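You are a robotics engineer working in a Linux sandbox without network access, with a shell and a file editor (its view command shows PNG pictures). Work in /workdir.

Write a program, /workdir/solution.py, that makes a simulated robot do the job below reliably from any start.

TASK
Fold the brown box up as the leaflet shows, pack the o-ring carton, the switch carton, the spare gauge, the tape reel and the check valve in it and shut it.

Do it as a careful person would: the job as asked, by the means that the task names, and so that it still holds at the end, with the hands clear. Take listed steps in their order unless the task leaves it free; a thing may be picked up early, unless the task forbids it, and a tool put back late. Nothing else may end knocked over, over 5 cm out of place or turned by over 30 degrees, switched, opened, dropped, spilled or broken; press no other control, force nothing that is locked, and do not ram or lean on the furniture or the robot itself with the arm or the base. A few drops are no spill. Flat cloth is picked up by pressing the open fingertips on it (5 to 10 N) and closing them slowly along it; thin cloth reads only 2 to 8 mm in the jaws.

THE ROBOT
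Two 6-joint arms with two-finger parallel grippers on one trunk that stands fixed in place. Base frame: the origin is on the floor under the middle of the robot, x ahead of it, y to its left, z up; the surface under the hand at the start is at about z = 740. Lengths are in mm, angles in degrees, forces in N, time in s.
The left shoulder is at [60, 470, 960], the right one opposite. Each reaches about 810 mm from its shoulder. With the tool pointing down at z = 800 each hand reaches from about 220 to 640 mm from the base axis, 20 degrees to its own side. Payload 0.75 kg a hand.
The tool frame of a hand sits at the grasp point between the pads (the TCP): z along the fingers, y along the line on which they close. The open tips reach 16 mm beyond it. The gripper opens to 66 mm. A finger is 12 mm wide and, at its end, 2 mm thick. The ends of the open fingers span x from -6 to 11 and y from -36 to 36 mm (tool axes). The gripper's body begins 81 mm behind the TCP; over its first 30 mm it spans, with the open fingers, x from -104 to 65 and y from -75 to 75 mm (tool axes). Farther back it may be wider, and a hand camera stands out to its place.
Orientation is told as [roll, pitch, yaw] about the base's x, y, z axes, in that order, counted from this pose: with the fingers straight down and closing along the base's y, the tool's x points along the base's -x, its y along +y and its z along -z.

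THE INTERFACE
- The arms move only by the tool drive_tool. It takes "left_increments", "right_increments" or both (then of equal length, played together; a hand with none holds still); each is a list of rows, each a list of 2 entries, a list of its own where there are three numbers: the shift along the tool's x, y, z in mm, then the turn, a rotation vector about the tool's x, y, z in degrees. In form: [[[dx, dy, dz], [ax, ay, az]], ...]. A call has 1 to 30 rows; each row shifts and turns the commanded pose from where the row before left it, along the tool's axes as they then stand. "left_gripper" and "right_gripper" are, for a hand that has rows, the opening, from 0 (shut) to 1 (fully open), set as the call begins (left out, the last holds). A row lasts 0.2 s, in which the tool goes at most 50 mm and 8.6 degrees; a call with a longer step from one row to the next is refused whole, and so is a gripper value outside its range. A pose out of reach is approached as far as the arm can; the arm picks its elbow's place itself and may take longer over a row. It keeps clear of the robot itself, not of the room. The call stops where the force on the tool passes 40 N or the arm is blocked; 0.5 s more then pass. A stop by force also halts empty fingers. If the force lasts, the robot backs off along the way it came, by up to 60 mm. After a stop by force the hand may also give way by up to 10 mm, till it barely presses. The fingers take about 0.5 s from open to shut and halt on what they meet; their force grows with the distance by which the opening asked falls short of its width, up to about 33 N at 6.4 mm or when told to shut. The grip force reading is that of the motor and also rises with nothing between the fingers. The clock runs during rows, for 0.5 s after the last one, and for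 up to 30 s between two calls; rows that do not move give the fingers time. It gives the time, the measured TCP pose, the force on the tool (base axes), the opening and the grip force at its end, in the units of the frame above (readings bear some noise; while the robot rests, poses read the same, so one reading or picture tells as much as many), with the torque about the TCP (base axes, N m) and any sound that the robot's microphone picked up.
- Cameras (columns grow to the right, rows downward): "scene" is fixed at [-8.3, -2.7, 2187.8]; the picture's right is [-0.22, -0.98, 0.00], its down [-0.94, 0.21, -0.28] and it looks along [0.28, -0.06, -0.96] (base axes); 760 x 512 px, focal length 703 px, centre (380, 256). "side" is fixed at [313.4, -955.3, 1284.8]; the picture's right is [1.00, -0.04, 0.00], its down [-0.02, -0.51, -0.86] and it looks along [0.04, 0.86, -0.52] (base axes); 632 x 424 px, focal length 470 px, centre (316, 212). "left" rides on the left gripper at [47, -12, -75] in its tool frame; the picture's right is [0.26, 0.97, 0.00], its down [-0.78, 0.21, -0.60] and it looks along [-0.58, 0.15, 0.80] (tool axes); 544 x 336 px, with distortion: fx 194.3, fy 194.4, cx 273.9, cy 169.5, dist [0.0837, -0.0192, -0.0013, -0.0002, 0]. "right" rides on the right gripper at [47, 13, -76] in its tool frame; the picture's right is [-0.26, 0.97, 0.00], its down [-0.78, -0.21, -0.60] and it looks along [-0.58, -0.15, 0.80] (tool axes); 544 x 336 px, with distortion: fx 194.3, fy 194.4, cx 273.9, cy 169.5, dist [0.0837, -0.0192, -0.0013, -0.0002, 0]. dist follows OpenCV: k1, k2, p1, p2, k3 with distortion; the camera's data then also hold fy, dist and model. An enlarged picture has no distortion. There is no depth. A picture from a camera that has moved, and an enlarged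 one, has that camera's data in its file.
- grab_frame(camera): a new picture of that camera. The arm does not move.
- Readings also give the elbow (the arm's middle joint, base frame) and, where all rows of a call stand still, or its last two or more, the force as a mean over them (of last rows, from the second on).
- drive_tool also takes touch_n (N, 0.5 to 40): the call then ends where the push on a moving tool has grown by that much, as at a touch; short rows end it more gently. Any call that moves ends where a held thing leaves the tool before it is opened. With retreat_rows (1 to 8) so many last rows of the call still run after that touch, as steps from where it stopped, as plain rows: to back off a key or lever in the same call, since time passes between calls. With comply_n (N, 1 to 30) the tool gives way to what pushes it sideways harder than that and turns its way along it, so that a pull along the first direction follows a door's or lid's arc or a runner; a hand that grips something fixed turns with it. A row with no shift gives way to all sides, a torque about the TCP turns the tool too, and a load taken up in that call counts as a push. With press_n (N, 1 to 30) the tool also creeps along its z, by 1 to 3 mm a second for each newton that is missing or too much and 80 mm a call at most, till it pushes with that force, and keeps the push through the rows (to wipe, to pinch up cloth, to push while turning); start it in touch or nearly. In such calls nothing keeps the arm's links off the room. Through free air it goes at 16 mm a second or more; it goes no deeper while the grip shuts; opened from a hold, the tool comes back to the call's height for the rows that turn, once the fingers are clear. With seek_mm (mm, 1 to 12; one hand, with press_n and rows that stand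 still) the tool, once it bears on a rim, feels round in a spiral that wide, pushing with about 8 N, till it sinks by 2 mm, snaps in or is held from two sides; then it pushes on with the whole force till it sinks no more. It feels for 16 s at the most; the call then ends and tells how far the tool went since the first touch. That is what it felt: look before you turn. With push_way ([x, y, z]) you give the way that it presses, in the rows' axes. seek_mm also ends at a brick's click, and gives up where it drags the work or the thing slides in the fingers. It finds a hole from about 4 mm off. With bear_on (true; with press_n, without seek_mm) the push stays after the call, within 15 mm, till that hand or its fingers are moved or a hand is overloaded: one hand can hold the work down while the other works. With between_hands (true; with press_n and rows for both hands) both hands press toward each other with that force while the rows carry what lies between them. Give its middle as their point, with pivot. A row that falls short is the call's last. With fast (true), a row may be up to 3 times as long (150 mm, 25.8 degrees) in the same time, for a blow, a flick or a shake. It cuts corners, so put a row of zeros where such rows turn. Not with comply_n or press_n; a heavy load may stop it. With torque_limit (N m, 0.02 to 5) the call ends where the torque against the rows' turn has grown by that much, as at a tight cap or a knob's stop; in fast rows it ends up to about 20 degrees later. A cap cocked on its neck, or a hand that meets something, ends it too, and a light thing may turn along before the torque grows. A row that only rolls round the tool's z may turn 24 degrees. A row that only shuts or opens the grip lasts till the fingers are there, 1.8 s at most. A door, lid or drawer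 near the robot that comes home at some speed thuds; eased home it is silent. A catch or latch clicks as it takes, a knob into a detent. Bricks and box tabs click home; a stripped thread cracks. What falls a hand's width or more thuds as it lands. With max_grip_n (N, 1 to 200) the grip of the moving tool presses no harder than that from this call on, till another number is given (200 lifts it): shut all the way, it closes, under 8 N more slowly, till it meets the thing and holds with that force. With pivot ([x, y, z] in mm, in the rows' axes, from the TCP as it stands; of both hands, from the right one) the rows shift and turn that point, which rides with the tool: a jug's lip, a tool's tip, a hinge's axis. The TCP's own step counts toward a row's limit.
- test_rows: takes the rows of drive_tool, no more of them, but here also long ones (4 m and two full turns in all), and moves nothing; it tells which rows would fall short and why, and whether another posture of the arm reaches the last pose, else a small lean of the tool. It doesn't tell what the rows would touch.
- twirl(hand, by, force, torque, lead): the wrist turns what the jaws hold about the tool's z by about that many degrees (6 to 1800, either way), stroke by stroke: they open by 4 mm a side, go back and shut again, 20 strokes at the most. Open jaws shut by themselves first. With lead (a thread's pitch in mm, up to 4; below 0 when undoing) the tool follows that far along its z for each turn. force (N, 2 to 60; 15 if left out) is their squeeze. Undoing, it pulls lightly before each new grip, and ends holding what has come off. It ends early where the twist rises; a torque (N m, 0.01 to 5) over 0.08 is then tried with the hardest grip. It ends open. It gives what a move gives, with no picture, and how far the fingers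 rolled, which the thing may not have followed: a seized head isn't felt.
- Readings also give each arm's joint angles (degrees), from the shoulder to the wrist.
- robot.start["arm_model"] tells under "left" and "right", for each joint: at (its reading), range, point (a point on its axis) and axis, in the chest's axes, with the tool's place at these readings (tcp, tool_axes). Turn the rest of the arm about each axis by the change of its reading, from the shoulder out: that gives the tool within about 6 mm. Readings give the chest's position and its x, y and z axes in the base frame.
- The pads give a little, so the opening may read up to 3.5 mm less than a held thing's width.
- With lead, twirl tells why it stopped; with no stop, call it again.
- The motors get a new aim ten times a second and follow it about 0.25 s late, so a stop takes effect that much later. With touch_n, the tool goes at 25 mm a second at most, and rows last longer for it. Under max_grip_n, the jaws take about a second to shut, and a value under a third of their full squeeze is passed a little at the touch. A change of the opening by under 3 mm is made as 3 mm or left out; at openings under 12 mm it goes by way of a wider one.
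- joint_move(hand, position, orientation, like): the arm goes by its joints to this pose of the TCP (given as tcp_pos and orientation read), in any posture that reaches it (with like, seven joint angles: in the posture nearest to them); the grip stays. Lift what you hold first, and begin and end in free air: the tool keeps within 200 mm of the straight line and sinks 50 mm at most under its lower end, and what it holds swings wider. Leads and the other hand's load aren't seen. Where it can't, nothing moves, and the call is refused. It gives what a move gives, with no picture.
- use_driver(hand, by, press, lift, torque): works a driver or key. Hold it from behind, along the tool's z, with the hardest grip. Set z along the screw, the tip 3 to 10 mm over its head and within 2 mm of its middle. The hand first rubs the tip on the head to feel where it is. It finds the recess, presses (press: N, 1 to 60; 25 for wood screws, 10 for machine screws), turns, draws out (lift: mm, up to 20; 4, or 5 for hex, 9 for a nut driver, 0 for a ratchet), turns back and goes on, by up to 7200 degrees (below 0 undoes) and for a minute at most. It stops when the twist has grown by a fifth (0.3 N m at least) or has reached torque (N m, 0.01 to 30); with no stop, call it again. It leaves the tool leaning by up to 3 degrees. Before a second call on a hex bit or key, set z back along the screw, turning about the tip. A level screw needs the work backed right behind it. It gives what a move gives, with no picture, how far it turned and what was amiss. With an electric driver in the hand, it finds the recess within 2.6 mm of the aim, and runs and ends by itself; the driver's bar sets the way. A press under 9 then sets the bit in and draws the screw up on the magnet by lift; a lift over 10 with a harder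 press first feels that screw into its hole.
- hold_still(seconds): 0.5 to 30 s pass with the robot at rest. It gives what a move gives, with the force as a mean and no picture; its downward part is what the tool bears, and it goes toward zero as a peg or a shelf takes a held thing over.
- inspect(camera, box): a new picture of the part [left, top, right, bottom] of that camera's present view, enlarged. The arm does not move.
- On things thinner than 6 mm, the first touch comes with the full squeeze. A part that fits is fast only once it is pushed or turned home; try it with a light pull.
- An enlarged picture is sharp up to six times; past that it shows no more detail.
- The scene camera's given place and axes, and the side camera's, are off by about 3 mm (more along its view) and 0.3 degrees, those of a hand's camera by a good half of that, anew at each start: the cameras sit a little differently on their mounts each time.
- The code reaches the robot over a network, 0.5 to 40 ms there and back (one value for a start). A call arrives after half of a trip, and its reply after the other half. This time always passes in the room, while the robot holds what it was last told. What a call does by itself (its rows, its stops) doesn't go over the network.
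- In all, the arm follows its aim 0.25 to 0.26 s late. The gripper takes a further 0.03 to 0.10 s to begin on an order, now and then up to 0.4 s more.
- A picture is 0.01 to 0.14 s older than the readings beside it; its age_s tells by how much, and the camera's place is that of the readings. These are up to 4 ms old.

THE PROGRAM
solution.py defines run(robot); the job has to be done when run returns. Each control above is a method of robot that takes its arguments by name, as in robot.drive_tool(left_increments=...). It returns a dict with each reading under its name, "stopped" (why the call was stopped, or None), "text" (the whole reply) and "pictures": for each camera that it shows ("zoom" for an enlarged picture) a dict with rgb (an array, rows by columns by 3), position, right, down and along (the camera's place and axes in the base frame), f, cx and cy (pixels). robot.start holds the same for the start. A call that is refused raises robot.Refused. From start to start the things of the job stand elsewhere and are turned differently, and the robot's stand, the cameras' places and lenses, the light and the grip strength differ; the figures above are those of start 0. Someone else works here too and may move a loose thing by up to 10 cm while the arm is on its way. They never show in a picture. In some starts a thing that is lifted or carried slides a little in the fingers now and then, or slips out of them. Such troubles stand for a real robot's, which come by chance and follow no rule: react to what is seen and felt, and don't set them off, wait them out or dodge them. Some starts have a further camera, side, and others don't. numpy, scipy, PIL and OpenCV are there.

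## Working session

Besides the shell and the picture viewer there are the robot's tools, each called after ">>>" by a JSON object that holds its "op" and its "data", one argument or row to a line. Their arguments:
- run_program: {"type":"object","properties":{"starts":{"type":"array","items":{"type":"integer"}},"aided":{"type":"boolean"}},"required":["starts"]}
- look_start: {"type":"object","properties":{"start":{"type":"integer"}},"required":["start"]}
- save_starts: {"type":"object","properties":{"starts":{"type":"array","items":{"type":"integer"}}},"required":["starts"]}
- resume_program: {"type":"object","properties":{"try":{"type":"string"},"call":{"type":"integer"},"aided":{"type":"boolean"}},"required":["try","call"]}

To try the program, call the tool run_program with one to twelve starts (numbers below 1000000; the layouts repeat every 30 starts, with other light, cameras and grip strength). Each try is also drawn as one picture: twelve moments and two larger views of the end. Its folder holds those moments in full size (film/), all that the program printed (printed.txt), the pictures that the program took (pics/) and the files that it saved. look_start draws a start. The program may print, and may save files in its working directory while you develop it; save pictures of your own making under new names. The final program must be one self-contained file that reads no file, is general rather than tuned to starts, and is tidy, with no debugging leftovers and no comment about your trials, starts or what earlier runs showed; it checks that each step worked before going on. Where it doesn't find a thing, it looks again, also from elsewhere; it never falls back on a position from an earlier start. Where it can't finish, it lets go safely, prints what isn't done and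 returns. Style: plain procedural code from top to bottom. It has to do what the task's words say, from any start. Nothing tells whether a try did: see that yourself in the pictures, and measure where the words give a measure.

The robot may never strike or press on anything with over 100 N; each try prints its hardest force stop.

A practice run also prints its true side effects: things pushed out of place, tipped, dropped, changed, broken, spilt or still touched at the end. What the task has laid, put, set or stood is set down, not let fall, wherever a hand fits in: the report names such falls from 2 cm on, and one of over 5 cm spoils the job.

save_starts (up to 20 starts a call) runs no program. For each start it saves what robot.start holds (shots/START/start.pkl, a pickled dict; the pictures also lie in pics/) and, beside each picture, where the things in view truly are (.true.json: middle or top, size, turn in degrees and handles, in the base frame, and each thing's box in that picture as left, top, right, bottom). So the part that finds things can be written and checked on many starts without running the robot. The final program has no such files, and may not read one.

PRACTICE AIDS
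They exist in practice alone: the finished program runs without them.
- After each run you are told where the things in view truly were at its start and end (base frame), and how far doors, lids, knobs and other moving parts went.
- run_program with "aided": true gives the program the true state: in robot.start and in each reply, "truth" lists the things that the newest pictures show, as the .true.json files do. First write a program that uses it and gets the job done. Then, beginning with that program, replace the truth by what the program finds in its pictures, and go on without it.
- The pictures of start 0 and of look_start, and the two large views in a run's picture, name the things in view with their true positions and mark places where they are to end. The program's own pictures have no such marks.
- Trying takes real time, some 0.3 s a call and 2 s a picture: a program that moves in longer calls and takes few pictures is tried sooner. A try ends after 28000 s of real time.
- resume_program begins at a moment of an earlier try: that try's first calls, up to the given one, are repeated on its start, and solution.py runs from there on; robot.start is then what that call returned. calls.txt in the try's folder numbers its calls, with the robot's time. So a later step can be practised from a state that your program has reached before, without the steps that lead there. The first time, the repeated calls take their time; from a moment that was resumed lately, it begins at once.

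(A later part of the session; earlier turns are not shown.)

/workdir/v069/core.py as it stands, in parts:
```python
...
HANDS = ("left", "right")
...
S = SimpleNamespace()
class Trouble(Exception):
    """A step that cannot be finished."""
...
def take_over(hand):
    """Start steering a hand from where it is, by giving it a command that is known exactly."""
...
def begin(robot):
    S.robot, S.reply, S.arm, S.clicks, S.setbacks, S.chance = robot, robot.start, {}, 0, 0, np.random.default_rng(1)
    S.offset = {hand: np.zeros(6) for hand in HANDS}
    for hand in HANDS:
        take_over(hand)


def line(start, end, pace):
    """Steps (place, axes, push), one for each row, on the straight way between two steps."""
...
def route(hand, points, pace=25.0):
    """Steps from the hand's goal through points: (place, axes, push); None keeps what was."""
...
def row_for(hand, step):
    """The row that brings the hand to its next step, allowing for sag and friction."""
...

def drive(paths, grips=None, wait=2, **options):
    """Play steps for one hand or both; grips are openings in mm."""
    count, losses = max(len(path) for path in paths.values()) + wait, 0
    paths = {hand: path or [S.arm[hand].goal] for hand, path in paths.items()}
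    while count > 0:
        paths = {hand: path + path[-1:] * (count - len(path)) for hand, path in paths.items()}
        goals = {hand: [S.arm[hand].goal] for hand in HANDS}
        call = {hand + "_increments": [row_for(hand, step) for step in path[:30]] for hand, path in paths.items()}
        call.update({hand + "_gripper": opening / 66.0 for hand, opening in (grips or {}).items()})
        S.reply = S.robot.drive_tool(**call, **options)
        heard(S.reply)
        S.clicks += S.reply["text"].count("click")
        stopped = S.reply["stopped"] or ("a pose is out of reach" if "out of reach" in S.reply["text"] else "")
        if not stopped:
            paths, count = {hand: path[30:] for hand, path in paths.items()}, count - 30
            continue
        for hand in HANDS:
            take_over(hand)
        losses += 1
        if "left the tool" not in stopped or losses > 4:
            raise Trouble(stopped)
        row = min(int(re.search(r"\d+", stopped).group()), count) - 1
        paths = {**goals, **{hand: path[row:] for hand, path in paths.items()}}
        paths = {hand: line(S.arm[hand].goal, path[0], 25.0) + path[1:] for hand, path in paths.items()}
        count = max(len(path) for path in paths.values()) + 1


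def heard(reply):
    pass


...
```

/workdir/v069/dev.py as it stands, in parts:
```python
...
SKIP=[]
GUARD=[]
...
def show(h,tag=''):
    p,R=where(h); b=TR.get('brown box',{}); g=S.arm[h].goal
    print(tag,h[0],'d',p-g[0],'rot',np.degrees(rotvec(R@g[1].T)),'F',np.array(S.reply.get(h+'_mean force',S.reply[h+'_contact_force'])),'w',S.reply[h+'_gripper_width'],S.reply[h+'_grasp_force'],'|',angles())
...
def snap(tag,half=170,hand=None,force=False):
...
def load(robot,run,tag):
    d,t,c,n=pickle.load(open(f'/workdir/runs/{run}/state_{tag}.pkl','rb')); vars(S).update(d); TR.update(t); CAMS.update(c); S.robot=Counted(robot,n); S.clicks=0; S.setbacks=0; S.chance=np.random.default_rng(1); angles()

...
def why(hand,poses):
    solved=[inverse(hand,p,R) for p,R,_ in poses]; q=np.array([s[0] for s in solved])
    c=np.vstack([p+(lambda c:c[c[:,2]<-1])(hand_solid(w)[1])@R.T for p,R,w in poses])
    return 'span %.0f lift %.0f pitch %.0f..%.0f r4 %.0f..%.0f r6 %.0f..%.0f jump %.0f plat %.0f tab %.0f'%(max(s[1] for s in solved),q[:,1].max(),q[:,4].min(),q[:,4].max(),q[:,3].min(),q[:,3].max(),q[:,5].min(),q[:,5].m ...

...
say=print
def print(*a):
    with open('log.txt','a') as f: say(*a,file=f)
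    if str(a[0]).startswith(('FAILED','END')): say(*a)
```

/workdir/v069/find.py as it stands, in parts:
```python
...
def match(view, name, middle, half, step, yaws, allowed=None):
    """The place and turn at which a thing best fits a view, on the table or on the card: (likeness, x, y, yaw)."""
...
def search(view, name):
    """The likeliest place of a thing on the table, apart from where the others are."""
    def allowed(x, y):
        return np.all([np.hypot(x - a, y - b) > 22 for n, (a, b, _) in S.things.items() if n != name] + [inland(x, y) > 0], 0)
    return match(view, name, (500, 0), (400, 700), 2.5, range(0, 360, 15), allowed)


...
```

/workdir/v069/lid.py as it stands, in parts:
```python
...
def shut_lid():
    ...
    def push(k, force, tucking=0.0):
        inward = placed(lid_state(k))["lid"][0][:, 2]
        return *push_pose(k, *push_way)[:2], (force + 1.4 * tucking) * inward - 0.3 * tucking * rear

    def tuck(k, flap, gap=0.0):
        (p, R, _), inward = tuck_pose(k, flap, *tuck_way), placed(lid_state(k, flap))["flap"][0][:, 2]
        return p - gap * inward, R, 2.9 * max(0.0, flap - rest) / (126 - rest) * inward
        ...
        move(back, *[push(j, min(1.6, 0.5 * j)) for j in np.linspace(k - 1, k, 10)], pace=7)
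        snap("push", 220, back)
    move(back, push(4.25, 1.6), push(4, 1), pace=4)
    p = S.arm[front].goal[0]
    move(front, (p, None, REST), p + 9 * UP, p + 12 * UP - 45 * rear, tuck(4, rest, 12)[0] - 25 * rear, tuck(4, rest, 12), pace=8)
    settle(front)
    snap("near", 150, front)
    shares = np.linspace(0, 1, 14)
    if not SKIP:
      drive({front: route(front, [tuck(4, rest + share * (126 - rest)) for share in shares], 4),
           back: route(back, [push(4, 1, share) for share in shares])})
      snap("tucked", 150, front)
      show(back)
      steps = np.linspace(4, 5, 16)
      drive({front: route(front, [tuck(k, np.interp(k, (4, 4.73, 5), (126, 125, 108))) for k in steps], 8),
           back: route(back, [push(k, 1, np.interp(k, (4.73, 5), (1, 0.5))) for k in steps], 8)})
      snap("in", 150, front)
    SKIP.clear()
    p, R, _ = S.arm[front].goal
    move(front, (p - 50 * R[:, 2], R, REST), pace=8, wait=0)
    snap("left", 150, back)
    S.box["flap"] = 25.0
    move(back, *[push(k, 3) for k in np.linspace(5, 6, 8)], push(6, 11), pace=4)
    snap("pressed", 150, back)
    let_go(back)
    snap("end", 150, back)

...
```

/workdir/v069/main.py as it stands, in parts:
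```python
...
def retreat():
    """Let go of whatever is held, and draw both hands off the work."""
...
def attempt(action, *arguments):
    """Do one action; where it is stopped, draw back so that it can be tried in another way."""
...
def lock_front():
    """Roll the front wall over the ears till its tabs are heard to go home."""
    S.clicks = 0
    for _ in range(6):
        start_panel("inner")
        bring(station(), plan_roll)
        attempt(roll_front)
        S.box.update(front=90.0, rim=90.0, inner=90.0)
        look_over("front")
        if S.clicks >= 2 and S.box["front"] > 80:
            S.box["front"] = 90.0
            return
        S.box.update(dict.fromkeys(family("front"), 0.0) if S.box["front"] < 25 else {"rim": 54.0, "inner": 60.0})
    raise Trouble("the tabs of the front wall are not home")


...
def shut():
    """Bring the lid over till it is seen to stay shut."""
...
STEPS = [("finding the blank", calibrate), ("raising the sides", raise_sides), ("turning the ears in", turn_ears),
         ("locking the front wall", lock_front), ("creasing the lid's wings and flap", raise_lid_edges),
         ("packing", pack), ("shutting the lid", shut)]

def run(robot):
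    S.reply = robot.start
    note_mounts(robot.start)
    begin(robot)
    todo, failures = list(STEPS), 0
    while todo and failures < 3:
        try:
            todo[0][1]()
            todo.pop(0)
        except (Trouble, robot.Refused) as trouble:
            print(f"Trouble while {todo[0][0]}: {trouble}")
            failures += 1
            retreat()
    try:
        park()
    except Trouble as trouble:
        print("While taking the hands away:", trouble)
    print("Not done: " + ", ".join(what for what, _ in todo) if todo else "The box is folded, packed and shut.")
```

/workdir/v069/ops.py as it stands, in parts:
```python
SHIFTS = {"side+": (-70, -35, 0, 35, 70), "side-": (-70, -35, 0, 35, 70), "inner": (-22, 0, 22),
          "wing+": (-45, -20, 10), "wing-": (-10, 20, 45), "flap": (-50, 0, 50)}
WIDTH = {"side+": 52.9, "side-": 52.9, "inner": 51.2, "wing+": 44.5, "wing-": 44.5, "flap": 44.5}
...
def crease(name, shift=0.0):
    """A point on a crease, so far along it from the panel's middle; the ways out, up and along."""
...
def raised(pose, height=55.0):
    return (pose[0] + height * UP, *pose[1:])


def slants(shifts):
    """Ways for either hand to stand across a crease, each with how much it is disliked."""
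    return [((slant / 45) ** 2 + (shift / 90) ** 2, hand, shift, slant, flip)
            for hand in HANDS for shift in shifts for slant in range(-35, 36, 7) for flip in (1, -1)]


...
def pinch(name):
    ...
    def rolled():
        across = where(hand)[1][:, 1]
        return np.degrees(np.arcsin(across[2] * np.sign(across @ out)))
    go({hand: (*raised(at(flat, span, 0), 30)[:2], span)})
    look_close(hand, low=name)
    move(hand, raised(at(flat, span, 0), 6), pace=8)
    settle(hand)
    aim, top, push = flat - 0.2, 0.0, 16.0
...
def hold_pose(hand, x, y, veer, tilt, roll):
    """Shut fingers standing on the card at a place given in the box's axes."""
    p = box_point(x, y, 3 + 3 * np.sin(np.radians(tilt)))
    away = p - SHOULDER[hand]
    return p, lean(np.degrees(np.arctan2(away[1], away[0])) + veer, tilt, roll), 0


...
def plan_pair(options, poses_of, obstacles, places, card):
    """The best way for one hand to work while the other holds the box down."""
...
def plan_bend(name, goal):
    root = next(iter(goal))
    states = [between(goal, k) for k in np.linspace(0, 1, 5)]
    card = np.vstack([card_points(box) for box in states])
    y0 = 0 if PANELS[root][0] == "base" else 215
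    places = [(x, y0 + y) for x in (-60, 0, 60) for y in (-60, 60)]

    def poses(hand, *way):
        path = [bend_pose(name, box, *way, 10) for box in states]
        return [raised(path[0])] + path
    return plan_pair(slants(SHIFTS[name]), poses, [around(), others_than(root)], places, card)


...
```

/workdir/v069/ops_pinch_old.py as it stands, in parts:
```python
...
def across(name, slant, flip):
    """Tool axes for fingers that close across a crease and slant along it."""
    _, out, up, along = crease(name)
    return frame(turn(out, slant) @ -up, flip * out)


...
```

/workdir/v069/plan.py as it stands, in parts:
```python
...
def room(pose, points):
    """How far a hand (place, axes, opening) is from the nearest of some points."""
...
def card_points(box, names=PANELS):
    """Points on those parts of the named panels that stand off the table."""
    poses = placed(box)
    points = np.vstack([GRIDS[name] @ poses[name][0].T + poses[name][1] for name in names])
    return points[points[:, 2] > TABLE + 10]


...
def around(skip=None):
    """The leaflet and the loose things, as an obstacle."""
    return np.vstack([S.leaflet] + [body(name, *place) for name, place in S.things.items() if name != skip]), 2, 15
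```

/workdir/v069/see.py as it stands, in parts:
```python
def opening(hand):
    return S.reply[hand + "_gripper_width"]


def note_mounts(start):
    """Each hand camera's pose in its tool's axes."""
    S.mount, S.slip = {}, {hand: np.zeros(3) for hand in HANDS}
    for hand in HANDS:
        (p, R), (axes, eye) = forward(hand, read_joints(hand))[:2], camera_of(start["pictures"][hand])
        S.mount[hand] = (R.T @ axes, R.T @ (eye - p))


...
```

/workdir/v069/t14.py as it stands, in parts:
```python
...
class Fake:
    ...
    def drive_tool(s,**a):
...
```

```bash
cd /workdir; cat sim2d.py; echo ------; cat opt2d.py; for s in 1 4 9 12 13 15 17 18 19; do echo "=== $s"; sed -n '/done packing/,$p' runs/069_start$s/log.txt | grep -E '^(near|tucked|in |left|pressed|end|push)' | tail -7 | sed -e 's/ rot \[[^]]*\]//' -e 's/ w [0-9. ]*|/ |/' | cut -c1-150; done
```

```text
import numpy as np
np.set_printoptions(precision=1,suppress=True,linewidth=170)
r=np.radians
def d(a): return np.stack([np.cos(a),np.sin(a)],-1)
def n(a): return np.stack([np.sin(a),-np.cos(a)],-1)   # outer normal
def spot(l,f=None,s=80,u=30,b=90):
    H=np.array([86.5,1.5])+53.1*d(r(b))
    if f is None: return H+np.asarray(s)[...,None]*d(r(b+l))+1.5*n(r(b+l)),-n(r(b+l))
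    return H+162.9*d(r(b+l))+np.asarray(u)[...,None]*d(r(b+l+f))+1.5*n(r(b+l+f)),-n(r(b+l+f))
def cross(a,b): return a[...,0]*b[...,1]-a[...,1]*b[...,0]
def simulate(plan,N=200,seed=0,err=1.0,steps=450,feq=66,verbose=False,**fix):
    """plan: list of (tag,P1,F1,P2,F2,weight); linear in between"""
    g=np.random.default_rng(seed); U=lambda a,b:g.uniform(a,b,N)
    P=dict(mup=U(.4,1.1),mut=U(.2,.5),W=U(1.2,2.2),k=U(.8,1.6),muc=U(.3,.55),st=U(1,3)); P.update({k:U(*v) for k,v in fix.items()})
    e1,e2=err*g.normal(0,2.2,(N,2)),err*g.normal(0,2.2,(N,2)); ey=err*g.normal(0,2,N)
    K1,K2=np.linalg.inv([[3.3,-1.2],[-1.2,2.8]]),np.linalg.inv([[3.1,1.2],[1.2,2.5]])
    C1,C2=np.linalg.inv(K1),np.linalg.inv(K2)
    q=np.c_[ey,np.full(N,r(90)),r(plan[0][5])+np.zeros(N),np.full(N,r(feq-3))]; v=np.zeros((N,4))
    X=[plan[0][1]+e1+[1,6],plan[0][3]+e2]; V=[np.zeros((N,2)),np.zeros((N,2))]
    eq=np.c_[np.full(N,r(39)),r(.58*plan[0][5]-13)+np.zeros(N),np.full(N,r(feq))]; kk=P['k'][:,None]*57.3*np.array([1.1,1.05,1]); hf=np.zeros((N,3))
    tf=np.zeros(N); T=np.zeros((4,N)); kc=8.; M=np.array([60,3.5e5,6e5,5e4]); m=25.; out={}; hold=1
    for a,b in zip(plan,plan[1:]):
      ns=int(steps*b[6])
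      for i in range(ns):
        w=min(1,(i+1)/(ns*.85)); G=[(1-w)*(a[1]+a[2]@C1)+w*(b[1]+b[2]@C1)+e1,(1-w)*(a[3]+a[4]@C2)+w*(b[3]+b[4]@C2)+e2]
        ph=np.cumsum(q[:,1:],1); D=d(ph); Nn=n(ph)
        O=np.c_[86.5+q[:,0],np.full(N,1.5)]; H=O+53.1*D[:,0]; C=H+162.9*D[:,1]; E=C+44.5*D[:,2]
        Q=np.zeros((N,4)); down=P['W'].copy()
        def vel(pt,lv):
            u=np.c_[v[:,0],np.zeros(N)]
            for j,o in enumerate((O,H,C)[:lv]): x=pt-o; u=u+v[:,j+1,None]*np.c_[-x[:,1],x[:,0]]
            return u
        def apply(pt,F,lv,ext=True):
            if ext: Q[:,0]+=F[:,0]; down[:]-=F[:,1]
            for j,o in enumerate((O,H,C)[:lv]): Q[:,j+1]+=cross(pt-o,F)
        Fn=[]
        for j,(o,L,lv) in enumerate(((H,163,2),(C,45.5,3))):
            x=X[j]-o; s=(x*D[:,j+1]).sum(1); gap=(x*Nn[:,j+1]).sum(1)-1.5
            Nf=np.where((s>-1)&(s<L)&(gap>-4),np.maximum(0,-kc*gap),0)
            T[j]=np.clip(T[j]+kc*((V[j]-vel(X[j],lv))*D[:,j+1]).sum(1),-P['mup']*Nf,P['mup']*Nf)
            F=-Nf[:,None]*Nn[:,j+1]+T[j][:,None]*D[:,j+1]; apply(X[j],F,lv); Fn.append((Nf,s))
            V[j]=.85*V[j]+(P["st"][:,None]*(G[j]-X[j])@(K1,K2)[j]-F)/m; 
        tip=E+1.5*Nn[:,2]; dy,dz=-78+q[:,0]-tip[:,0],56-tip[:,1]; inside=(dy>0)&(dz>0); top=inside&(dz<dy); ut=vel(tip,3)
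        Nf=kc*np.where(inside,np.minimum(dy,dz),0)
        T[2]=np.clip(T[2]-kc*np.where(top,ut[:,0]-v[:,0],ut[:,1]),-P['muc']*Nf,P['muc']*Nf)
        apply(tip,np.where(top[:,None],np.c_[T[2],Nf],np.c_[Nf,T[2]]),3,False)
        apply(H+.55*(C-H),np.tile([0,-.2],(N,1)),2,False)
        al=180-np.degrees(ph[:,1]); bmin=r(87.3-(al-16)*.15)
        Q[:,1]+=kc*2800*(np.maximum(0,bmin-q[:,1])-np.maximum(0,q[:,1]-r(90.5)))
        eq=np.maximum(eq,.58*q[:,1:]-r(13)); hf=np.clip(hf-kk*30*v[:,1:],-kk*r(5),kk*r(5)); Q[:,1:]+=hf-kk*(q[:,1:]-eq)
        lim=P['mut']*np.maximum(down,0)+(20 if b[0]=='held' else 0); tf=np.clip(tf-kc*v[:,0],-lim,lim); Q[:,0]+=tf
        v=.9*v+Q/M; q+=v; X=[X[0]+V[0],X[1]+V[1]]
      out[b[0]]=dict(y=q[:,0]-ey,back=np.degrees(q[:,1]),lid=np.degrees(q[:,2]),flap=np.degrees(q[:,3]),N1=Fn[0][0],N2=Fn[1][0],u=Fn[1][1],d1z=X[0][:,1]-b[1][...,1]-e1[:,1],d2y=X[1][:,0]-b[3][...,0]-e2[:,0],d2z=X[1][:,1]-b[3][...,1]-e2[:,1],tipy=tip[:,0]-q[:,0],tipz=tip[:,1])
      if verbose: print('%-7s'%b[0],' '.join('%s %s'%(k,np.percentile(x,(5,50,95)).round(1 if k[0]=='N' else 0)) for k,x in out[b[0]].items()).replace('. ',' ').replace('.]',']').replace('  ',' '))
    last=out[plan[-1][0]]; ok=(last['tipz']<53)&(last['tipy']>-80)
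    return ok,out,P
Z=np.zeros(2)
def old():
    def push(l,F): p,i=spot(l,s=110); return p,F*i
    def tuck(l,f,u=30,gap=0): p,i=spot(l,f,u=u); return p-gap*i,max(0,f-65)/22*i
    pl=[('',*push(58,1.3),*tuck(58,65,gap=12),58,1),('held',*push(58,.8),*tuck(58,65,gap=12),0,2),('near',*push(58,.8),*tuck(58,65,gap=5),0,1)]
    for f,F in ((65,.8),(85,1.1),(105,1.5),(125,1.8)): pl.append(('t%d'%f,*push(58,F),*tuck(58,f),0,1))
    pl+=[('74',*push(73.75,2),*tuck(73.75,120),0,2),('in',*push(79,2),*tuck(79,106,16),0,1)]
    p=pl[-1][3]; pl.append(('left',*push(79,2),p+[-42,27],Z,0,1)); pl.append(('end',*push(84,2),p+[-42,27],Z,0,1))
    return pl
if __name__=='__main__':
    import time; t=time.time(); ok,out,P=simulate(old(),verbose=True); print(ok.mean(),time.time()-t)
    for k,x in P.items(): print(k,[ok[(x>a)&(x<=b)].mean().round(2) for a,b in zip(*(lambda e:(e,e[1:]))(np.percentile(x,(0,33,66,100))))])
------
from sim2d import *
import sys,time
A=lambda x:np.asarray(x,float)[...,None]
def new(s,l0,u,f1,f2,f3,Nb,Hb,Vf,Ts,lag):
    o=np.ones_like(s*1.0)
    def push(l,w): p,i=spot(l*o,s=s); return p,A(60/s+w*Nb)*i+A(w*Hb)*[-1,0]
    def tuck(l,f,w,u=u,gap=0): p,i=spot(l*o,f*o,u=u*o); return p-gap*i,A(np.maximum(0,f*o-65)/Ts)*i+A(w*Vf)*[0,1]
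    pl=[('',*push(l0,0),*tuck(l0,65,0,gap=12),l0,1),('held',*push(l0,0),*tuck(l0,65,0,gap=12),0,1),('near',*push(l0,0),*tuck(l0,65,0,gap=5),0,1)]
    for w in (0,.33,.67,1): pl.append(('t%.1f'%w,*push(l0,w),*tuck(l0-lag*w,65+w*(f1-65),w),0,1))
    pl+=[('74',*push(74,1),*tuck(74-lag,f2,1),0,2),('in',*push(80,1),*tuck(80,f3,.3,16),0,1)]
    p=pl[-1][3]; pl.append(('left',*push(80,.3),p+[-42,27],Z,0,1)); pl.append(('end',*push(85,.3),p+[-42,27],Z,0,.6))
    return pl
names='s l0 u f1 f2 f3 Nb Hb Vf Ts lag'.split()
HARD=dict(mup=(.25,.8),mut=(.15,.45))
if __name__=='__main__':
    for mup in ((.25,.4),(.4,.6)):
        ok,out,P=simulate(old(),N=300,mup=mup,err=1.3); print('old',mup,ok.mean(),np.percentile(out['t125']['y'],(5,50,95)),np.percentile(out['t125']['flap'],(5,50,95)))
    mean=np.array([80,61,30,120,120,108,1.5,1,.5,22,1.]); sd=np.array([20,3,4,8,8,8,1,1,.7,5,2.]); g=np.random.default_rng(0)
    lo=np.array([45,52,20,100,100,95,0,-1,-1,12,-4]); hi=np.array([130,66,38,145,140,130,6,5,3,60,8])
    for it in range(9):
        X=np.clip(g.normal(mean,sd,(2500,11)),lo,hi); ok,out,P=simulate(new(*X.T),N=2500,seed=it,err=1.4,steps=300,**HARD)
        sc=ok*(1+np.clip(out['74']['tipy']+78,0,10)/10)-abs(out['in']['y'])/25
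        Zs=(X-mean)/sd; F=np.c_[np.ones(len(X)),Zs,*[(x-x.mean())/x.std() for x in P.values()]]; c=np.linalg.lstsq(F,sc,rcond=None)[0][1:12]
        print(it,ok.mean().round(3),sc.mean().round(2),dict(zip(names,mean.round(1).tolist())),(c*100).round(),flush=True)
        mean=np.clip(mean+sd*np.clip(c*7,-.8,.8),lo,hi); sd*=.9
    ok,out,P=simulate(new(*mean),N=400,err=1.4,verbose=True,**HARD); print(ok.mean()); print('old',simulate(old(),N=400,err=1.4,**HARD)[0].mean())
=== 1
push r d [ 1.2 -1.8 -0.4] F [-2.5 -4.5  2.6] | lid=55
near l d [-0.5 -0.   0.6] F [-2.3  1.4  1.2] | 
tucked l d [-1.6 -3.2  1.8] F [-2.2  5.6  0.6] | back=87 flap=134 lid=62
in l d [-2.2 -3.3 -0.2] F [ 2.3  0.8 -3.6] | back=90 flap=119 lid=77
left r d [-3.   1.8  0.8] F [-2.5 -2.5  3. ] | flap=97 lid=78
pressed r d [-3.3 -1.5 -1.6] F [-0.3  5.3 13.9] | BE+=90 back=88 BE-=90 flap=85 lid=95
end r d [-4.2  1.6 -1.5] F [-0.6  0.2 -1.5] | 
=== 4
push l d [ 2.2  1.3 -0.2] F [-1.8  3.7  3.6] | lid=55
near r d [-1.6 -0.2 -0.6] F [ 3.   1.6 -1.5] | 
tucked r d [-2.4  0.8  0.4] F [-2.4 -5.9  0.6] | lid=64 back=86 flap=129
in r d [-1.8  1.3 -0. ] F [ 2.5 -0.6 -3. ] | lid=78 back=91 flap=116
left l d [-0.7 -1.5 -0.4] F [-2.9  3.4  3.8] | flap=97
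pressed l d [-0.8  0.9 -2.2] F [ 0.2 -3.7 15. ] | lid=95 BE-=90 back=88 flap=85 BE+=90
end l d [-2.8 -2.7 -0.3] F [ 0.2 -0.1 -2.1] | 
=== 9
push r d [-0.6 -2.9 -0.1] F [-2.7 -4.4  3. ] | lid=55
near l d [ 1.5  0.7 -0.4] F [-2.8  1.1  1. ] | lid=56
tucked l d [-0.9 -1.1  0.7] F [-2.5  5.5  0.8] | lid=63 back=87 flap=133
in l d [ 1.4 -1.8  1.7] F [ 2.5  0.7 -2.5] | lid=79 back=90 flap=117
left r d [-4.4  0.4 -0.2] F [-2.  -3.9  3.3] | lid=81 flap=95
pressed r d [-4.3 -1.3 -1.4] F [ 0.8  4.5 13.9] | BE+=90 lid=95 back=88 flap=85 BE-=90
end r d [-2.3  0.9 -0.1] F [ 0.1 -1.2 -2.4] | 
=== 12
push r d [ 1.3 -1.8  0. ] F [-1.9 -4.3  2.9] | lid=55
near l d [ 0.2 -0.3  0.5] F [-2.2  1.6  0.8] |  box [382.  42. 741. 180.]
tucked l d [-1.2 -3.   1.1] F [-2.5  5.8  0.4] | lid=63 flap=134 back=87
in l d [-0.5 -3.4  1.9] F [ 2.   1.2 -2.1] | lid=77 flap=124 back=91 box [383.  42. 741. 180.]
left r d [-2.3  2.6  0.6] F [-3.  -2.9  3. ] | lid=80 flap=96
pressed r d [-2.  -0.6 -0.7] F [-0.8  5.1 14.6] | lid=95 flap=85 BE+=90 back=88 BE-=90
end r d [-2.2  1.4 -0.7] F [ 0.5  1.  -2.7] |  box [383.  41. 741. 180.]
=== 13
push r d [-0.1 -2.2 -0.9] F [-2.7 -4.3  2.7] | lid=54
near l d [-0.1  0.2 -0.3] F [-2.4  1.6  1.1] | 
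tucked l d [-0.7 -3.1  1.4] F [-2.4  5.2  0.6] | lid=60 flap=132 back=88
in l d [-1.3 -5.   1.1] F [ 2.6  0.4 -3. ] | lid=76 flap=120 back=90
left r d [-4.4  1.6  0.4] F [-4.6 -3.3  3.4] | lid=78 flap=96
pressed r d [-4.6 -1.3 -2.9] F [ 0.2  5.1 13.2] | lid=95 flap=85 back=88 BE+=90 BE-=90
end r d [-3.8  1.6 -1. ] F [-0.4 -0.7 -1.8] | 
=== 15
push r d [ 1.4 -1.   0.8] F [-2.3 -4.3  3. ] | lid=55
near l d [-0.  -1.2 -0.7] F [ 0.4 -0.6  1.3] | lid=54
tucked l d [-3.  -4.3  0.6] F [-2.4  5.4  0.5] | back=88 lid=60 flap=137
in l d [-0.4 -4.4  0.1] F [ 2.5  0.6 -3.1] | back=91 lid=78 flap=126
left r d [-2.4  2.   1.3] F [-2.3 -3.6  3.9] | lid=79 flap=97
pressed r d [-2.8 -0.4  0.9] F [-1.2  3.4 16.2] | BE+=90 back=88 BE-=90 lid=95 flap=85
end r d [-2.1  1.3  0.7] F [-0.6 -0.2 -2. ] | 
=== 17
push r d [ 0.7 -1.4  0.4] F [-1.9 -3.9  2.9] | lid=56
near l d [-0.6 -0.  -0.5] F [-2.3  2.3  1.1] |  box [377.  38. 741. 180.]
tucked l d [-0.3 -2.4  2.1] F [-2.4  6.   0.2] | lid=62 flap=133 back=88
in l d [-0.7 -2.6  1.6] F [ 2.2  0.9 -3.3] | lid=78 flap=120 back=90 box [378.  38. 741. 180.]
left r d [-1.9  1.6  0.5] F [-2.3 -4.3  3.3] | lid=79 flap=97
pressed r d [-2.  -0.8 -0.9] F [-0.7  4.7 14.7] | BE+=90 lid=95 flap=85 back=88 BE-=90
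end r d [-3.5  2.4  1. ] F [ 0.   0.1 -3.2] | 
=== 18
push r d [ 0.7 -1.6 -0.2] F [-1.7 -3.8  2.7] | lid=55
near l d [ 0.3 -0.8  0.5] F [ 0.  -0.9  0.5] |  box [ 377.   42.  741. -180.]
tucked l d [ 0.7 -1.  -0.9] F [-2.3  6.1  0.7] | back=85 flap=130 lid=67
in l d [-2.3 -3.6  0.1] F [ 2.2  0.8 -3.2] | back=90 flap=119 lid=77
left r d [-4.7  2.2  1.3] F [-1.9 -3.6  2.9] | flap=97 lid=78
pressed r d [-3.9 -0.9 -1.5] F [-1.   4.3 14.7] | BE+=90 back=88 flap=85 BE-=90 lid=95 box [ 377.   41.  741. -180.]
end r d [-3.3  0.7 -0.2] F [ 0.9  1.  -1.9] | 
=== 19
push r d [ 1.6 -2.4 -1.5] F [-3.  -5.1  2.5] | lid=55
near l d [-0.4 -0.6  0.2] F [ 2.4 -1.5 -1.9] | lid=54
tucked l d [-1.4 -2.   2.1] F [-2.5  5.2  0.8] | back=88 lid=61 flap=130
in l d [-1.3 -2.2  1.7] F [ 2.2  0.4 -2.4] | back=91 lid=77 flap=116
left r d [-4.   1.4  0. ] F [-2.6 -4.7  3. ] | flap=97
pressed r d [-3.4 -2.4 -2.1] F [-0.1  4.4 13.2] | BE-=90 BE+=90 back=88 lid=95 flap=85 box [379.  40. 741. 180.]
end r d [-4.2  1.4 -0.2] F [ 0.2  0.1 -1.9] | 
```

```bash
cd /workdir; grep -rh 'out of reach,' runs/*/log.txt runs/*/printed.txt 2>/dev/null | grep -v -E 'can: row [0-9]+ \(row [0-9]+:[^;]*; short by [0-9.]+ mm and [0-9.]+ degrees\)$' | cut -c1-260 | head -12; echo; grep -v '^things' runs/069_start17/log.txt | grep -B22 'guard 16' | grep -v '^    r' | cut -c1-200; grep '^things' runs/069_start17/log.txt | sed -n '12,14p'; ls runs/069_start17 | head -30; tail -5 runs/069_start17/calls.txt | cut -c1-300
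```

```text
   cover 0.98
look66 ss 219 [] err [ 1.6 -2.4  0.5] inner=90(86)
drag [372.  10. 180.] {'left': ('left', 0, -30, -20, 15, 90), 'right': ('right', 0, 265, 20, 15, 0)}
   lack [4.1 3.3 0. ] [-0.4  3.3 -0. ] W+=98 box [ 375.   19.  741. -180.]
   lack [4.2 3.5 0. ] [-0.5  3.3 -0. ] 
   lack [4.2 3.4 0. ] [-0.6  3.4 -0. ] 
look67 s 170 [] err [ 1.6 -2.   0.6] inner=90(86)
   cover 1.00
pinch flap 0.02 right [0, 0, -1]
   close 0.00 0.00
look68 r 48 [ 0.  -0.  -0.1 -0.  -0.1 -0.2] err [ 1.5 -2.3  0.5] inner=90(86)
shut r d [-0.  -4.7  1. ] rot [-0.1 -0.1  0.4] F [-3.1 -1.6 26.6] w 46.2 10.3 |  box [ 376.   14.  742. -180.]
    slid 0.8
guard 16.03 ('left', 84, 151, 0, 35, -90)
things ta [568 470   0][ 2 -3] o- [485 452 258][ 1 -2] sp [ 430 -460    2][ 1 -2] sw [ 550 -440    4][ 5 -1] ch [ 668 -178  176][ 2 -1]
things ta [568 470   0][ 2 -3] o- [485 452 258][ 1 -2] sp [ 430 -460    2][ 1 -2] sw [ 550 -440    4][ 5 -1] ch [ 668 -178  176][ 2 -1]
things ta [568 470   0][ 2 -3] o- [485 452 258][ 1 -2] sp [ 430 -460    2][ 1 -2] sw [ 550 -440    4][ 5 -1] ch [ 668 -178  176][ 2 -1]
calls.txt
film
film.png
log.txt
look01.jpg
look01.pkl
look02.jpg
look02.pkl
look03.jpg
look03.pkl
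look04.jpg
look04.pkl
look05.jpg
look05.pkl
look06.jpg
look06.pkl
look07.jpg
look07.pkl
look08.jpg
look08.pkl
look09.jpg
look09.pkl
look10.jpg
look10.pkl
look11.jpg
look11.pkl
look12.jpg
look12.pkl
look13.jpg
look13.pkl
1003 2168.0 s drive_tool
1004 2168.7 s drive_tool
1005 2168.7 s grab_frame
1006 2175.1 s drive_tool
1007 2175.8 s joint_move
```

```bash
cd /workdir; for d in runs/069_start*; do echo -n "$d: "; grep -E '^(pinch|bend|ear|squeeze|roll|lid|lift|carry|guard) ' $d/log.txt | grep -v 'was stopped' | python3 -c "
import sys,re
for l in sys.stdin:
    m=re.match(r'([a-z +-]+?) (\d+\.?\d*) ',l)
    if m and float(m.group(2))>3: print(m.group(1),m.group(2),end='; ')
print()"; done; cat t14.py
```

```text
runs/069_start0: 
runs/069_start1: 
runs/069_start12: 
runs/069_start13: 
runs/069_start15: 
runs/069_start16: 
runs/069_start17: guard 16.03; bend flap 12.84; 
runs/069_start18: guard 4.47; 
runs/069_start19: 
runs/069_start3: guard 3.01; 
runs/069_start4: 
runs/069_start9: 
exec(open('/workdir/t5.py').read().split("if __name__")[0])
import sys
class Fake:
    Refused=KeyError
    def __init__(s,start):
        s.start=start; s.r={k:v for k,v in start.items() if k not in('pictures','truth')}; s.r['text']=''; s.r['stopped']=None; s.cmd={}; s.t=0; s.minw=0
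    def put(s,h,p,R):
        s.cmd[h]=(p,R); q=inverse(h,p+R@TIP,R)[0]; p,R=forward(h,q+sag_and_play(q)[0])[:2]
        s.r[h+'_tcp_pos']=p-R@TIP; s.r[h+'_orientation']=Rotation.from_matrix(R@DOWN).as_euler('xyz',degrees=True); s.r[h+'_contact_force']=[0,0,20]
    def joint_move(s,hand,position,orientation):
        s.put(hand,np.array(position),Rotation.from_euler('xyz',orientation,degrees=True).as_matrix()@DOWN); s.r['time_s']+=.8; return dict(s.r)
    def drive_tool(s,**a):
        for h in HANDS:
            if h+'_increments' in a:
                p,R=s.cmd[h]; rows=a[h+'_increments']; assert 0<len(rows)<=30
                for d,w in rows:
                    if np.linalg.norm(d)>50 or np.linalg.norm(w)>8.6: say('LONG ROW',h,np.linalg.norm(d),np.linalg.norm(w),sys._getframe(2).f_code.co_name,sys._getframe(3).f_code.co_name)
                    p=p+R@d; R=R@turn(w,1)
                s.put(h,p,R); n=len(rows)
            if h+'_gripper' in a:
                assert h+'_increments' in a and 0<=a[h+'_gripper']<=1, a[h+'_gripper']
                fn=[sys._getframe(k).f_code.co_name for k in (1,2,3)]
                s.r[h+'_gripper_width']=max(66*a[h+'_gripper'],55 if 'pinch' in fn or 'pull_free' in fn else 3 if 'lift_lid' in fn else THINGS[sys._getframe(3).f_locals['name']][0][1] if fn[2]=='carry' else 8 if 'seat_tabs' in fn else 0)
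        s.r['time_s']+=.5+.2*n; return dict(s.r,text='heard: click, click' if 'seat_tabs' in [sys._getframe(k).f_code.co_name for k in (1,2,3)] else '')
def heard(r): pass
def show(*a): pass
def snap(*a,**k): pass
def angles(): return ''
def note(*a):
    if a[0].split()[0] not in ('lack','seen') and not a[0].startswith('    '): say('   ',*[str(x).replace('np.float64','')[:60] for x in a[:7]])
def look_over(*c):
    park()
    for n in c:
        if 'side' in n and S.box[n]>80 and len(c)==3: S.box.update({k:-40 for k in c[1:]}); S.box[n]=91
def look_close(*a,**k): pass
def find_things(): park()
def hand_view(h): return None
def in_place(v): return True
def scene_view(*a): return None
FL=[(90.,93.),(86.,78.),(51.,54.)]*9
def fit_lid(v): S.box.update(zip(('back','lid'),FL.pop()))
def refine(v,name,found,half): return (.9,*found[1:])
for st in map(int,sys.argv[1:]):
    layout(st); start=pickle.load(open(f'shots/{st}/start.pkl','rb')); begin(Fake(start)); park(); say('=====',st)
    for what,step in STEPS[1:]:
        t0=time.time(); step(); say('##',what,round(S.reply['time_s']),'cpu',round(time.time()-t0))
```

```bash
cd /workdir; cat tools.py | head -20; cat > t30.py <<'E'
exec(open('/workdir/tools.py').read())
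import pickle
d,t,c,n=pickle.load(open('runs/069_start17/state_s3.pkl','rb')); vars(S).update(d); S.setbacks=0; S.chance=np.random.default_rng(1)
S.box=pickle.load(open('runs/069_start17/look69.pkl','rb'))[0]
say({k:round(v) for k,v in S.box.items()})
for dy in (0,15,30,50):
  for dx in (0,20):
    b=dict(S.box); S.box['y']+=dy; S.box['x']+=dx
    cost,way,hold=plan_bend('flap',{'flap':130}); say(dx,dy,round(cost,2),way,hold,why(hold[0],[hold_pose(*hold)]),'card %.0f'%room(hold_pose(*hold),card_points(S.box)),'around %.0f'%room(hold_pose(*hold),around()[0]))
    S.box=b
E
python3 t30.py; grep -h '^bend flap' runs/069_start*/log.txt
```

```text
for f in ('core','box','plan','see','find','ops','pack','lid','main','dev'): exec(open(f'/workdir/{f}.py').read())
import json,time
MOUNT={'left':(turn([-31.15,-23.97,72.4],1),np.array([44.8,-12.55,-91.6])),'right':(turn([-25.64,-33.35,100.78],1),np.array([44.6,12.25,-91.8]))}
def hand_from(h,pic):
    c=camera_of(pic); U,_,V=np.linalg.svd(c[0]@MOUNT[h][0].T); R=U@V; return c[1]-R@MOUNT[h][1],R
S.setbacks=0; S.chance=np.random.default_rng(1)
print=say
{'side+': 90, 'side-': 90, 'front ear+': 90, 'front ear-': 90, 'back ear+': 94, 'back ear-': 94, 'front': 90, 'rim': 90, 'inner': 90, 'back': 0, 'lid': 0, 'wing+': 98, 'wing-': 92, 'flap': 17, 'x': 382, 'y': 32, 'yaw': 180}
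bend flap 1.59 right [0, 0, 1] ('left', 60, 155, 20, 35, -90)
bend flap 1.66 right [0, 0, 1] ('left', 60, 155, 20, 35, -90)
bend flap 1.73 right [0, 0, 1] ('left', 60, 155, 20, 35, -90)
bend flap 1.64 right [0, 0, 1] ('left', 60, 155, 20, 35, -90)
bend flap 2.36 right [0, 0, 1] ('left', 60, 155, 20, 35, -90)
bend flap 12.84 right [0, 7, 1] ('left', 60, 155, 20, 35, -90)
bend flap 1.85 right [0, 0, 1] ('left', 60, 155, 20, 35, -90)
bend flap 1.81 right [0, 0, 1] ('left', 60, 155, 20, 35, -90)
bend flap 1.76 right [0, 0, 1] ('left', 60, 155, 20, 35, -90)
bend flap 1.95 left [0, 0, -1] ('right', -60, 155, -20, 35, 90)
bend flap 1.7 right [0, 0, 1] ('left', 60, 155, 20, 35, -90)Traceback (most recent call last):
  File "/workdir/t30.py", line 9, in <module>
    cost,way,hold=plan_bend('flap',{'flap':130}); say(dx,dy,round(cost,2),way,hold,why(hold[0],[hold_pose(*hold)]),'card %.0f'%room(hold_pose(*hold),card_points(S.box)),'around %.0f'%room(hold_pose(*hold),around()[0]))
                                                                                   ~~~^^^^^^^^^^^^^^^^^^^^^^^^^^^^
  File "<string>", line 96, in why
    return umr_maximum(a, axis, None, out, keepdims, initial, where)
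ValueError: zero-size array to reduction operation maximum which has no identity
```

```bash
cd /workdir; sed -i 's/why(hold\[0\],\[hold_pose(\*hold)\])/why(hold[0],[hold_pose(*hold)]*2)/' t30.py; cat >> t30.py <<'E'
say(S.leaflet.min(0),S.leaflet.max(0),S.table.front,S.things)
E
python3 t30.py
```

```text
{'side+': 90, 'side-': 90, 'front ear+': 90, 'front ear-': 90, 'back ear+': 94, 'back ear-': 94, 'front': 90, 'rim': 90, 'inner': 90, 'back': 0, 'lid': 0, 'wing+': 98, 'wing-': 92, 'flap': 17, 'x': 382, 'y': 32, 'yaw': 180}
0 0 1.94 ('right', 0, 0, 1) ('left', 60, 155, 20, 35, -90) span 534 lift 55 pitch 28..28 r4 -30..-30 r6 137..137 jump 0 plat 33 tab 34 card 4 around 60
20 0 1.63 ('right', 0, 0, 1) ('left', 60, 155, 20, 35, -90) span 543 lift 57 pitch 30..30 r4 -28..-28 r6 135..135 jump 0 plat 47 tab 34 card 7 around 60
0 15 1.82 ('right', 0, 0, 1) ('left', 60, 155, 20, 35, -90) span 521 lift 53 pitch 26..26 r4 -33..-33 r6 141..141 jump 0 plat 32 tab 34 card 5 around 60
20 15 1.62 ('right', 0, 0, 1) ('left', 60, 155, 20, 35, -90) span 529 lift 54 pitch 27..27 r4 -31..-31 r6 138..138 jump 0 plat 47 tab 34 card 7 around 60
0 30 1.72 ('right', 0, 0, 1) ('left', 60, 155, 20, 35, -90) span 507 lift 50 pitch 24..24 r4 -36..-36 r6 144..144 jump 0 plat 32 tab 34 card 6 around 60
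20 30 1.64 ('right', 0, 0, 1) ('left', 60, 155, 20, 35, -90) span 516 lift 52 pitch 25..25 r4 -34..-34 r6 142..142 jump 0 plat 47 tab 34 card 6 around 60
0 50 1.49 ('right', 0, -7, 1) ('left', 60, 155, 20, 35, -90) span 489 lift 48 pitch 21..21 r4 -41..-41 r6 150..150 jump 0 plat 31 tab 34 card 7 around 60
20 50 1.72 ('right', 0, 0, 1) ('left', 60, 155, 20, 35, -90) span 498 lift 49 pitch 23..23 r4 -39..-39 r6 147..147 jump 0 plat 47 tab 34 card 6 around 60
[ 640.  -125.1  740. ] [990.2 395.  923.8] 250.0 {'tape reel': (np.float64(567.5), np.float64(470.25), 0), 'o-ring carton': (np.float64(485.0), np.float64(451.5), np.int64(258)), 'spare gauge': (np.float64(413.5), np.float64(-429.75), np.int64(42)), 'check valve': (np.float64(667.5), np.float64(-178.25), np.int64(176)), 'switch carton': (np.float64(520.0), np.float64(-420.0), np.float64(6.203447901691836))}
```

```bash
cd /workdir; python3 - <<'E'
import re
def sub(f,a,b,n=1):
    s=open(f).read(); assert s.count(a)==n,(f,a,s.count(a)); open(f,'w').write(s.replace(a,b))
s=open('core.py').read()
i=s.index('def drive(paths'); j=s.index('def heard(reply)')
new='''def send(call):
    """Make one call; tell what cut it short, if anything did, and from which row it is safe to go on."""
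    try:
        S.reply = S.robot.drive_tool(**call)
    except S.robot.Refused as refusal:
        return str(refusal), None
    heard(S.reply)
    text, stopped = S.reply["text"], S.reply["stopped"] or ""
    S.clicks += text.count("click")
    if "left the tool" in stopped:
        return stopped, int(re.search(r"\\d+", stopped).group())
    if not stopped and "out of reach" in text:
        slight = max(map(float, re.findall(r"short by ([\\d.]+) mm", text)), default=np.inf) < 8
        return "a pose is out of reach", 30 if slight else None
    return stopped, None


def drive(paths, grips=None, wait=2, **options):
    """Play steps for one hand or both; grips are openings in mm."""
    count, halts = max(len(path) for path in paths.values()) + wait, 0
    paths = {hand: path or [S.arm[hand].goal] for hand, path in paths.items()}
    while count > 0:
        paths = {hand: path + path[-1:] * (count - len(path)) for hand, path in paths.items()}
        goals = {hand: [S.arm[hand].goal] for hand in HANDS}
        call = {hand + "_increments": [row_for(hand, step) for step in path[:30]] for hand, path in paths.items()}
        call.update({hand + "_gripper": opening / 66.0 for hand, opening in (grips or {}).items()})
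        stopped, row = send({**call, **options})
        if not stopped:
            paths, count = {hand: path[30:] for hand, path in paths.items()}, count - 30
            continue
        for hand in HANDS:
            take_over(hand)
        halts += 1
        if row is None or halts > 4:
            raise Trouble(stopped)
        paths = {**goals, **{hand: path[min(row, count) - 1:] for hand, path in paths.items()}}
        paths = {hand: line(S.arm[hand].goal, path[0], 25.0) + path[1:] for hand, path in paths.items()}
        count = max(len(path) for path in paths.values()) + 1


'''
open('core.py','w').write(s[:i]+new+s[j:])
sub('ops.py','''        return [raised(path[0])] + path
    return plan_pair(slants(SHIFTS[name])''','''        return [raised(path[0]), (path[0][0] + 7 * out, *path[0][1:])] + path
    return plan_pair(slants(SHIFTS[name])''')
sub('ops.py','''    root = next(iter(goal))
    states =''','''    root = next(iter(goal))
    out = crease(root)[1]
    states =''')
E
sed -n 1,12p runs/069_start0/calls.txt; grep -n "def pinch(name)" -A52 ops.py | sed -n 20,52p
```

```text
1 0.8 s joint_move
2 1.5 s joint_move
3 8.0 s drive_tool
4 8.7 s joint_move
5 9.4 s joint_move
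6 9.5 s grab_frame
7 9.8 s grab_frame
8 10.1 s inspect
9 15.2 s drive_tool
10 15.2 s grab_frame
11 19.6 s drive_tool
12 19.6 s grab_frame
104-    aim, top, push = flat - 0.2, 0.0, 16.0
105-    move(hand, at(aim, span, 0), at(aim, span, push), pace=4)
106-    for _ in range(3):
107-        if rolled() - flat > 0.45:
108-            aim -= rolled() - flat
109-            move(hand, at(aim, span, push))
110-    move(hand, grip=25, wait=5, max_grip_n=11)
111-    width = opening(hand)
112-    show(hand, "shut")
113-    for angle in (2, 6, 10, 15, 20, 25, 31, 37) + (42,) * (name != "inner"):
114-        if opening(hand) < WIDTH[name] - 12:
115-            break
116-        force = S.reply[hand + "_contact_force"]
117-        push = min(22 + max(0.0, 16 - force[2]), push + min(6.0, 0.7 * ((34 if angle < 31 else 27) - np.linalg.norm(force))))
118-        move(hand, at(angle, width - angle / 12, push * (1 - 0.3 * (angle / 46) ** 3), 3), pace=8, wait=0, max_grip_n=14 if angle > 2 else 11)
119-        note("    r%d ph%.1f th%.1f w%.1f P%.0f" % (angle, rolled(), true_angles().get(name, 0), opening(hand) - WIDTH[name], push), np.degrees(rotvec(pinch_pose(name, *way, angle, 0)[1].T @ where(hand)[1])), np.round(S.reply[hand + "_contact_force"]))
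120-        amend = turn(np.degrees(rotvec(pinch_pose(name, *way, angle, 0)[1] @ where(hand)[1].T)), 0.8) @ amend
121-        top = rolled() if opening(hand) > WIDTH[name] - 12 else top
122-    S.box[name], amend = min(sprung(top), 11 if name == "inner" else 90), np.eye(3)
123-    width = opening(hand)
124-    move(hand, (None, None, -6 * UP), wait=0)
125-    note("    slid %.1f" % (width - opening(hand)))
126-    if top > 30 and opening(hand) > WIDTH[name] - 12 and (opening(hand) > width - 2 or name in GUARD):
127-        pull_free(name, hand)
128-    else:
129-        move(hand, (S.arm[hand].goal[0] + 4 * UP, None, REST), grip=opening(hand) + 3.5, pace=6, wait=1)
130-        show(hand, "eased")
131-        move(hand, raised(at(min(angle, 30), 66, 0), 8), raised(at(min(angle, 12), 66, 0), 14), grip=66, pace=10, wait=0)
132-    move(hand, raised(at(0, 66, 0), 45), grip=66, pace=10)
133-    show(hand, "PINCHED %s %.0f(%.0f)" % (name, S.box[name], true_angles().get(name, 0)))
134-
135-
136-def started(name):
```

```bash
cd /workdir; python3 - <<'E'
def sub(f,a,b,n=1):
    s=open(f).read(); assert s.count(a)==n,(f,a,s.count(a)); open(f,'w').write(s.replace(a,b))
sub('ops.py','''    aim, top, push = flat - 0.2, 0.0, 16.0
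''','''    aim, push = flat - 0.2, 16.0
''')
sub('ops.py','''    width = opening(hand)
    show(hand, "shut")
''','''    width = opening(hand)
    top = 0.0 if nipped() else 40.0  # Jaws that shut much further have met a panel that stands up already.
    show(hand, "shut")
''')
sub('ops.py','''        if opening(hand) < WIDTH[name] - 12:
            break''','''        if not nipped():
            break''')
sub('ops.py','top = rolled() if opening(hand) > WIDTH[name] - 12 else top','top = rolled() if nipped() else top')
sub('ops.py','if top > 30 and opening(hand) > WIDTH[name] - 12 and (opening(hand) > width - 2 or name in GUARD):','if top > 30 and nipped() and opening(hand) > width - 2:')
sub('ops.py','''        return np.degrees(np.arcsin(across[2] * np.sign(across @ out)))
''','''        return np.degrees(np.arcsin(across[2] * np.sign(across @ out)))

    def nipped():
        return opening(hand) > WIDTH[name] - 12
''')
sub('lid.py','''    if not SKIP:
      drive({front: route(front, [tuck(4, rest + share * (126 - rest)) for share in shares], 4),
           back: route(back, [push(4, 1, share) for share in shares])})
      snap("tucked", 150, front)
      show(back)
      steps = np.linspace(4, 5, 16)
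      drive({front: route(front, [tuck(k, np.interp(k, (4, 4.73, 5), (126, 125, 108))) for k in steps], 8),
           back: route(back, [push(k, 1, np.interp(k, (4.73, 5), (1, 0.5))) for k in steps], 8)})
      snap("in", 150, front)
    SKIP.clear()
''','''    drive({front: route(front, [tuck(4, rest + share * (126 - rest)) for share in shares], 4),
           back: route(back, [push(4, 1, share) for share in shares])})
    snap("tucked", 150, front)
    show(back)
    steps = np.linspace(4, 5, 16)
    drive({front: route(front, [tuck(k, np.interp(k, (4, 4.73, 5), (126, 125, 108))) for k in steps], 8),
           back: route(back, [push(k, 1, np.interp(k, (4.73, 5), (1, 0.5))) for k in steps], 8)})
    snap("in", 150, front)
''')
sub('main.py','''    for _ in range(6):
        attempt(press_lid''','''    for _ in range(3):
        attempt(press_lid''')
s=open('main.py').read(); i=s.index('def run(robot)')
open('main.py','w').write(s[:i]+'''def manage(what, step):
    """Do a step of the job, and tell whether it worked."""
    try:
        step()
        return True
    except Exception as trouble:
        print(f"Trouble while {what}: {trouble}")
        retreat()
        return False


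def run(robot):
    begin(robot)
    note_mounts(robot.start)
    todo = list(STEPS)
    while todo and any(manage(*todo[0]) for _ in range(2)):
        todo.pop(0)
    manage("taking the hands away", park)
    print("Not done: " + ", ".join(what for what, _ in todo) if todo else "The box is folded, packed and shut.")
''')
E
grep -n "note_mounts" *.py | grep -v "^solution\|_063"
```

```text
dev.py:101:    else: S.reply=robot.start; note_mounts(robot.start); heard(robot.start); begin(Counted(robot))
lab.py:45:    S.reply=robot.start; note_mounts(robot.start); heard(robot.start); begin(Counted(robot))
main.py:227:    note_mounts(robot.start)
see.py:7:def note_mounts(start):
```

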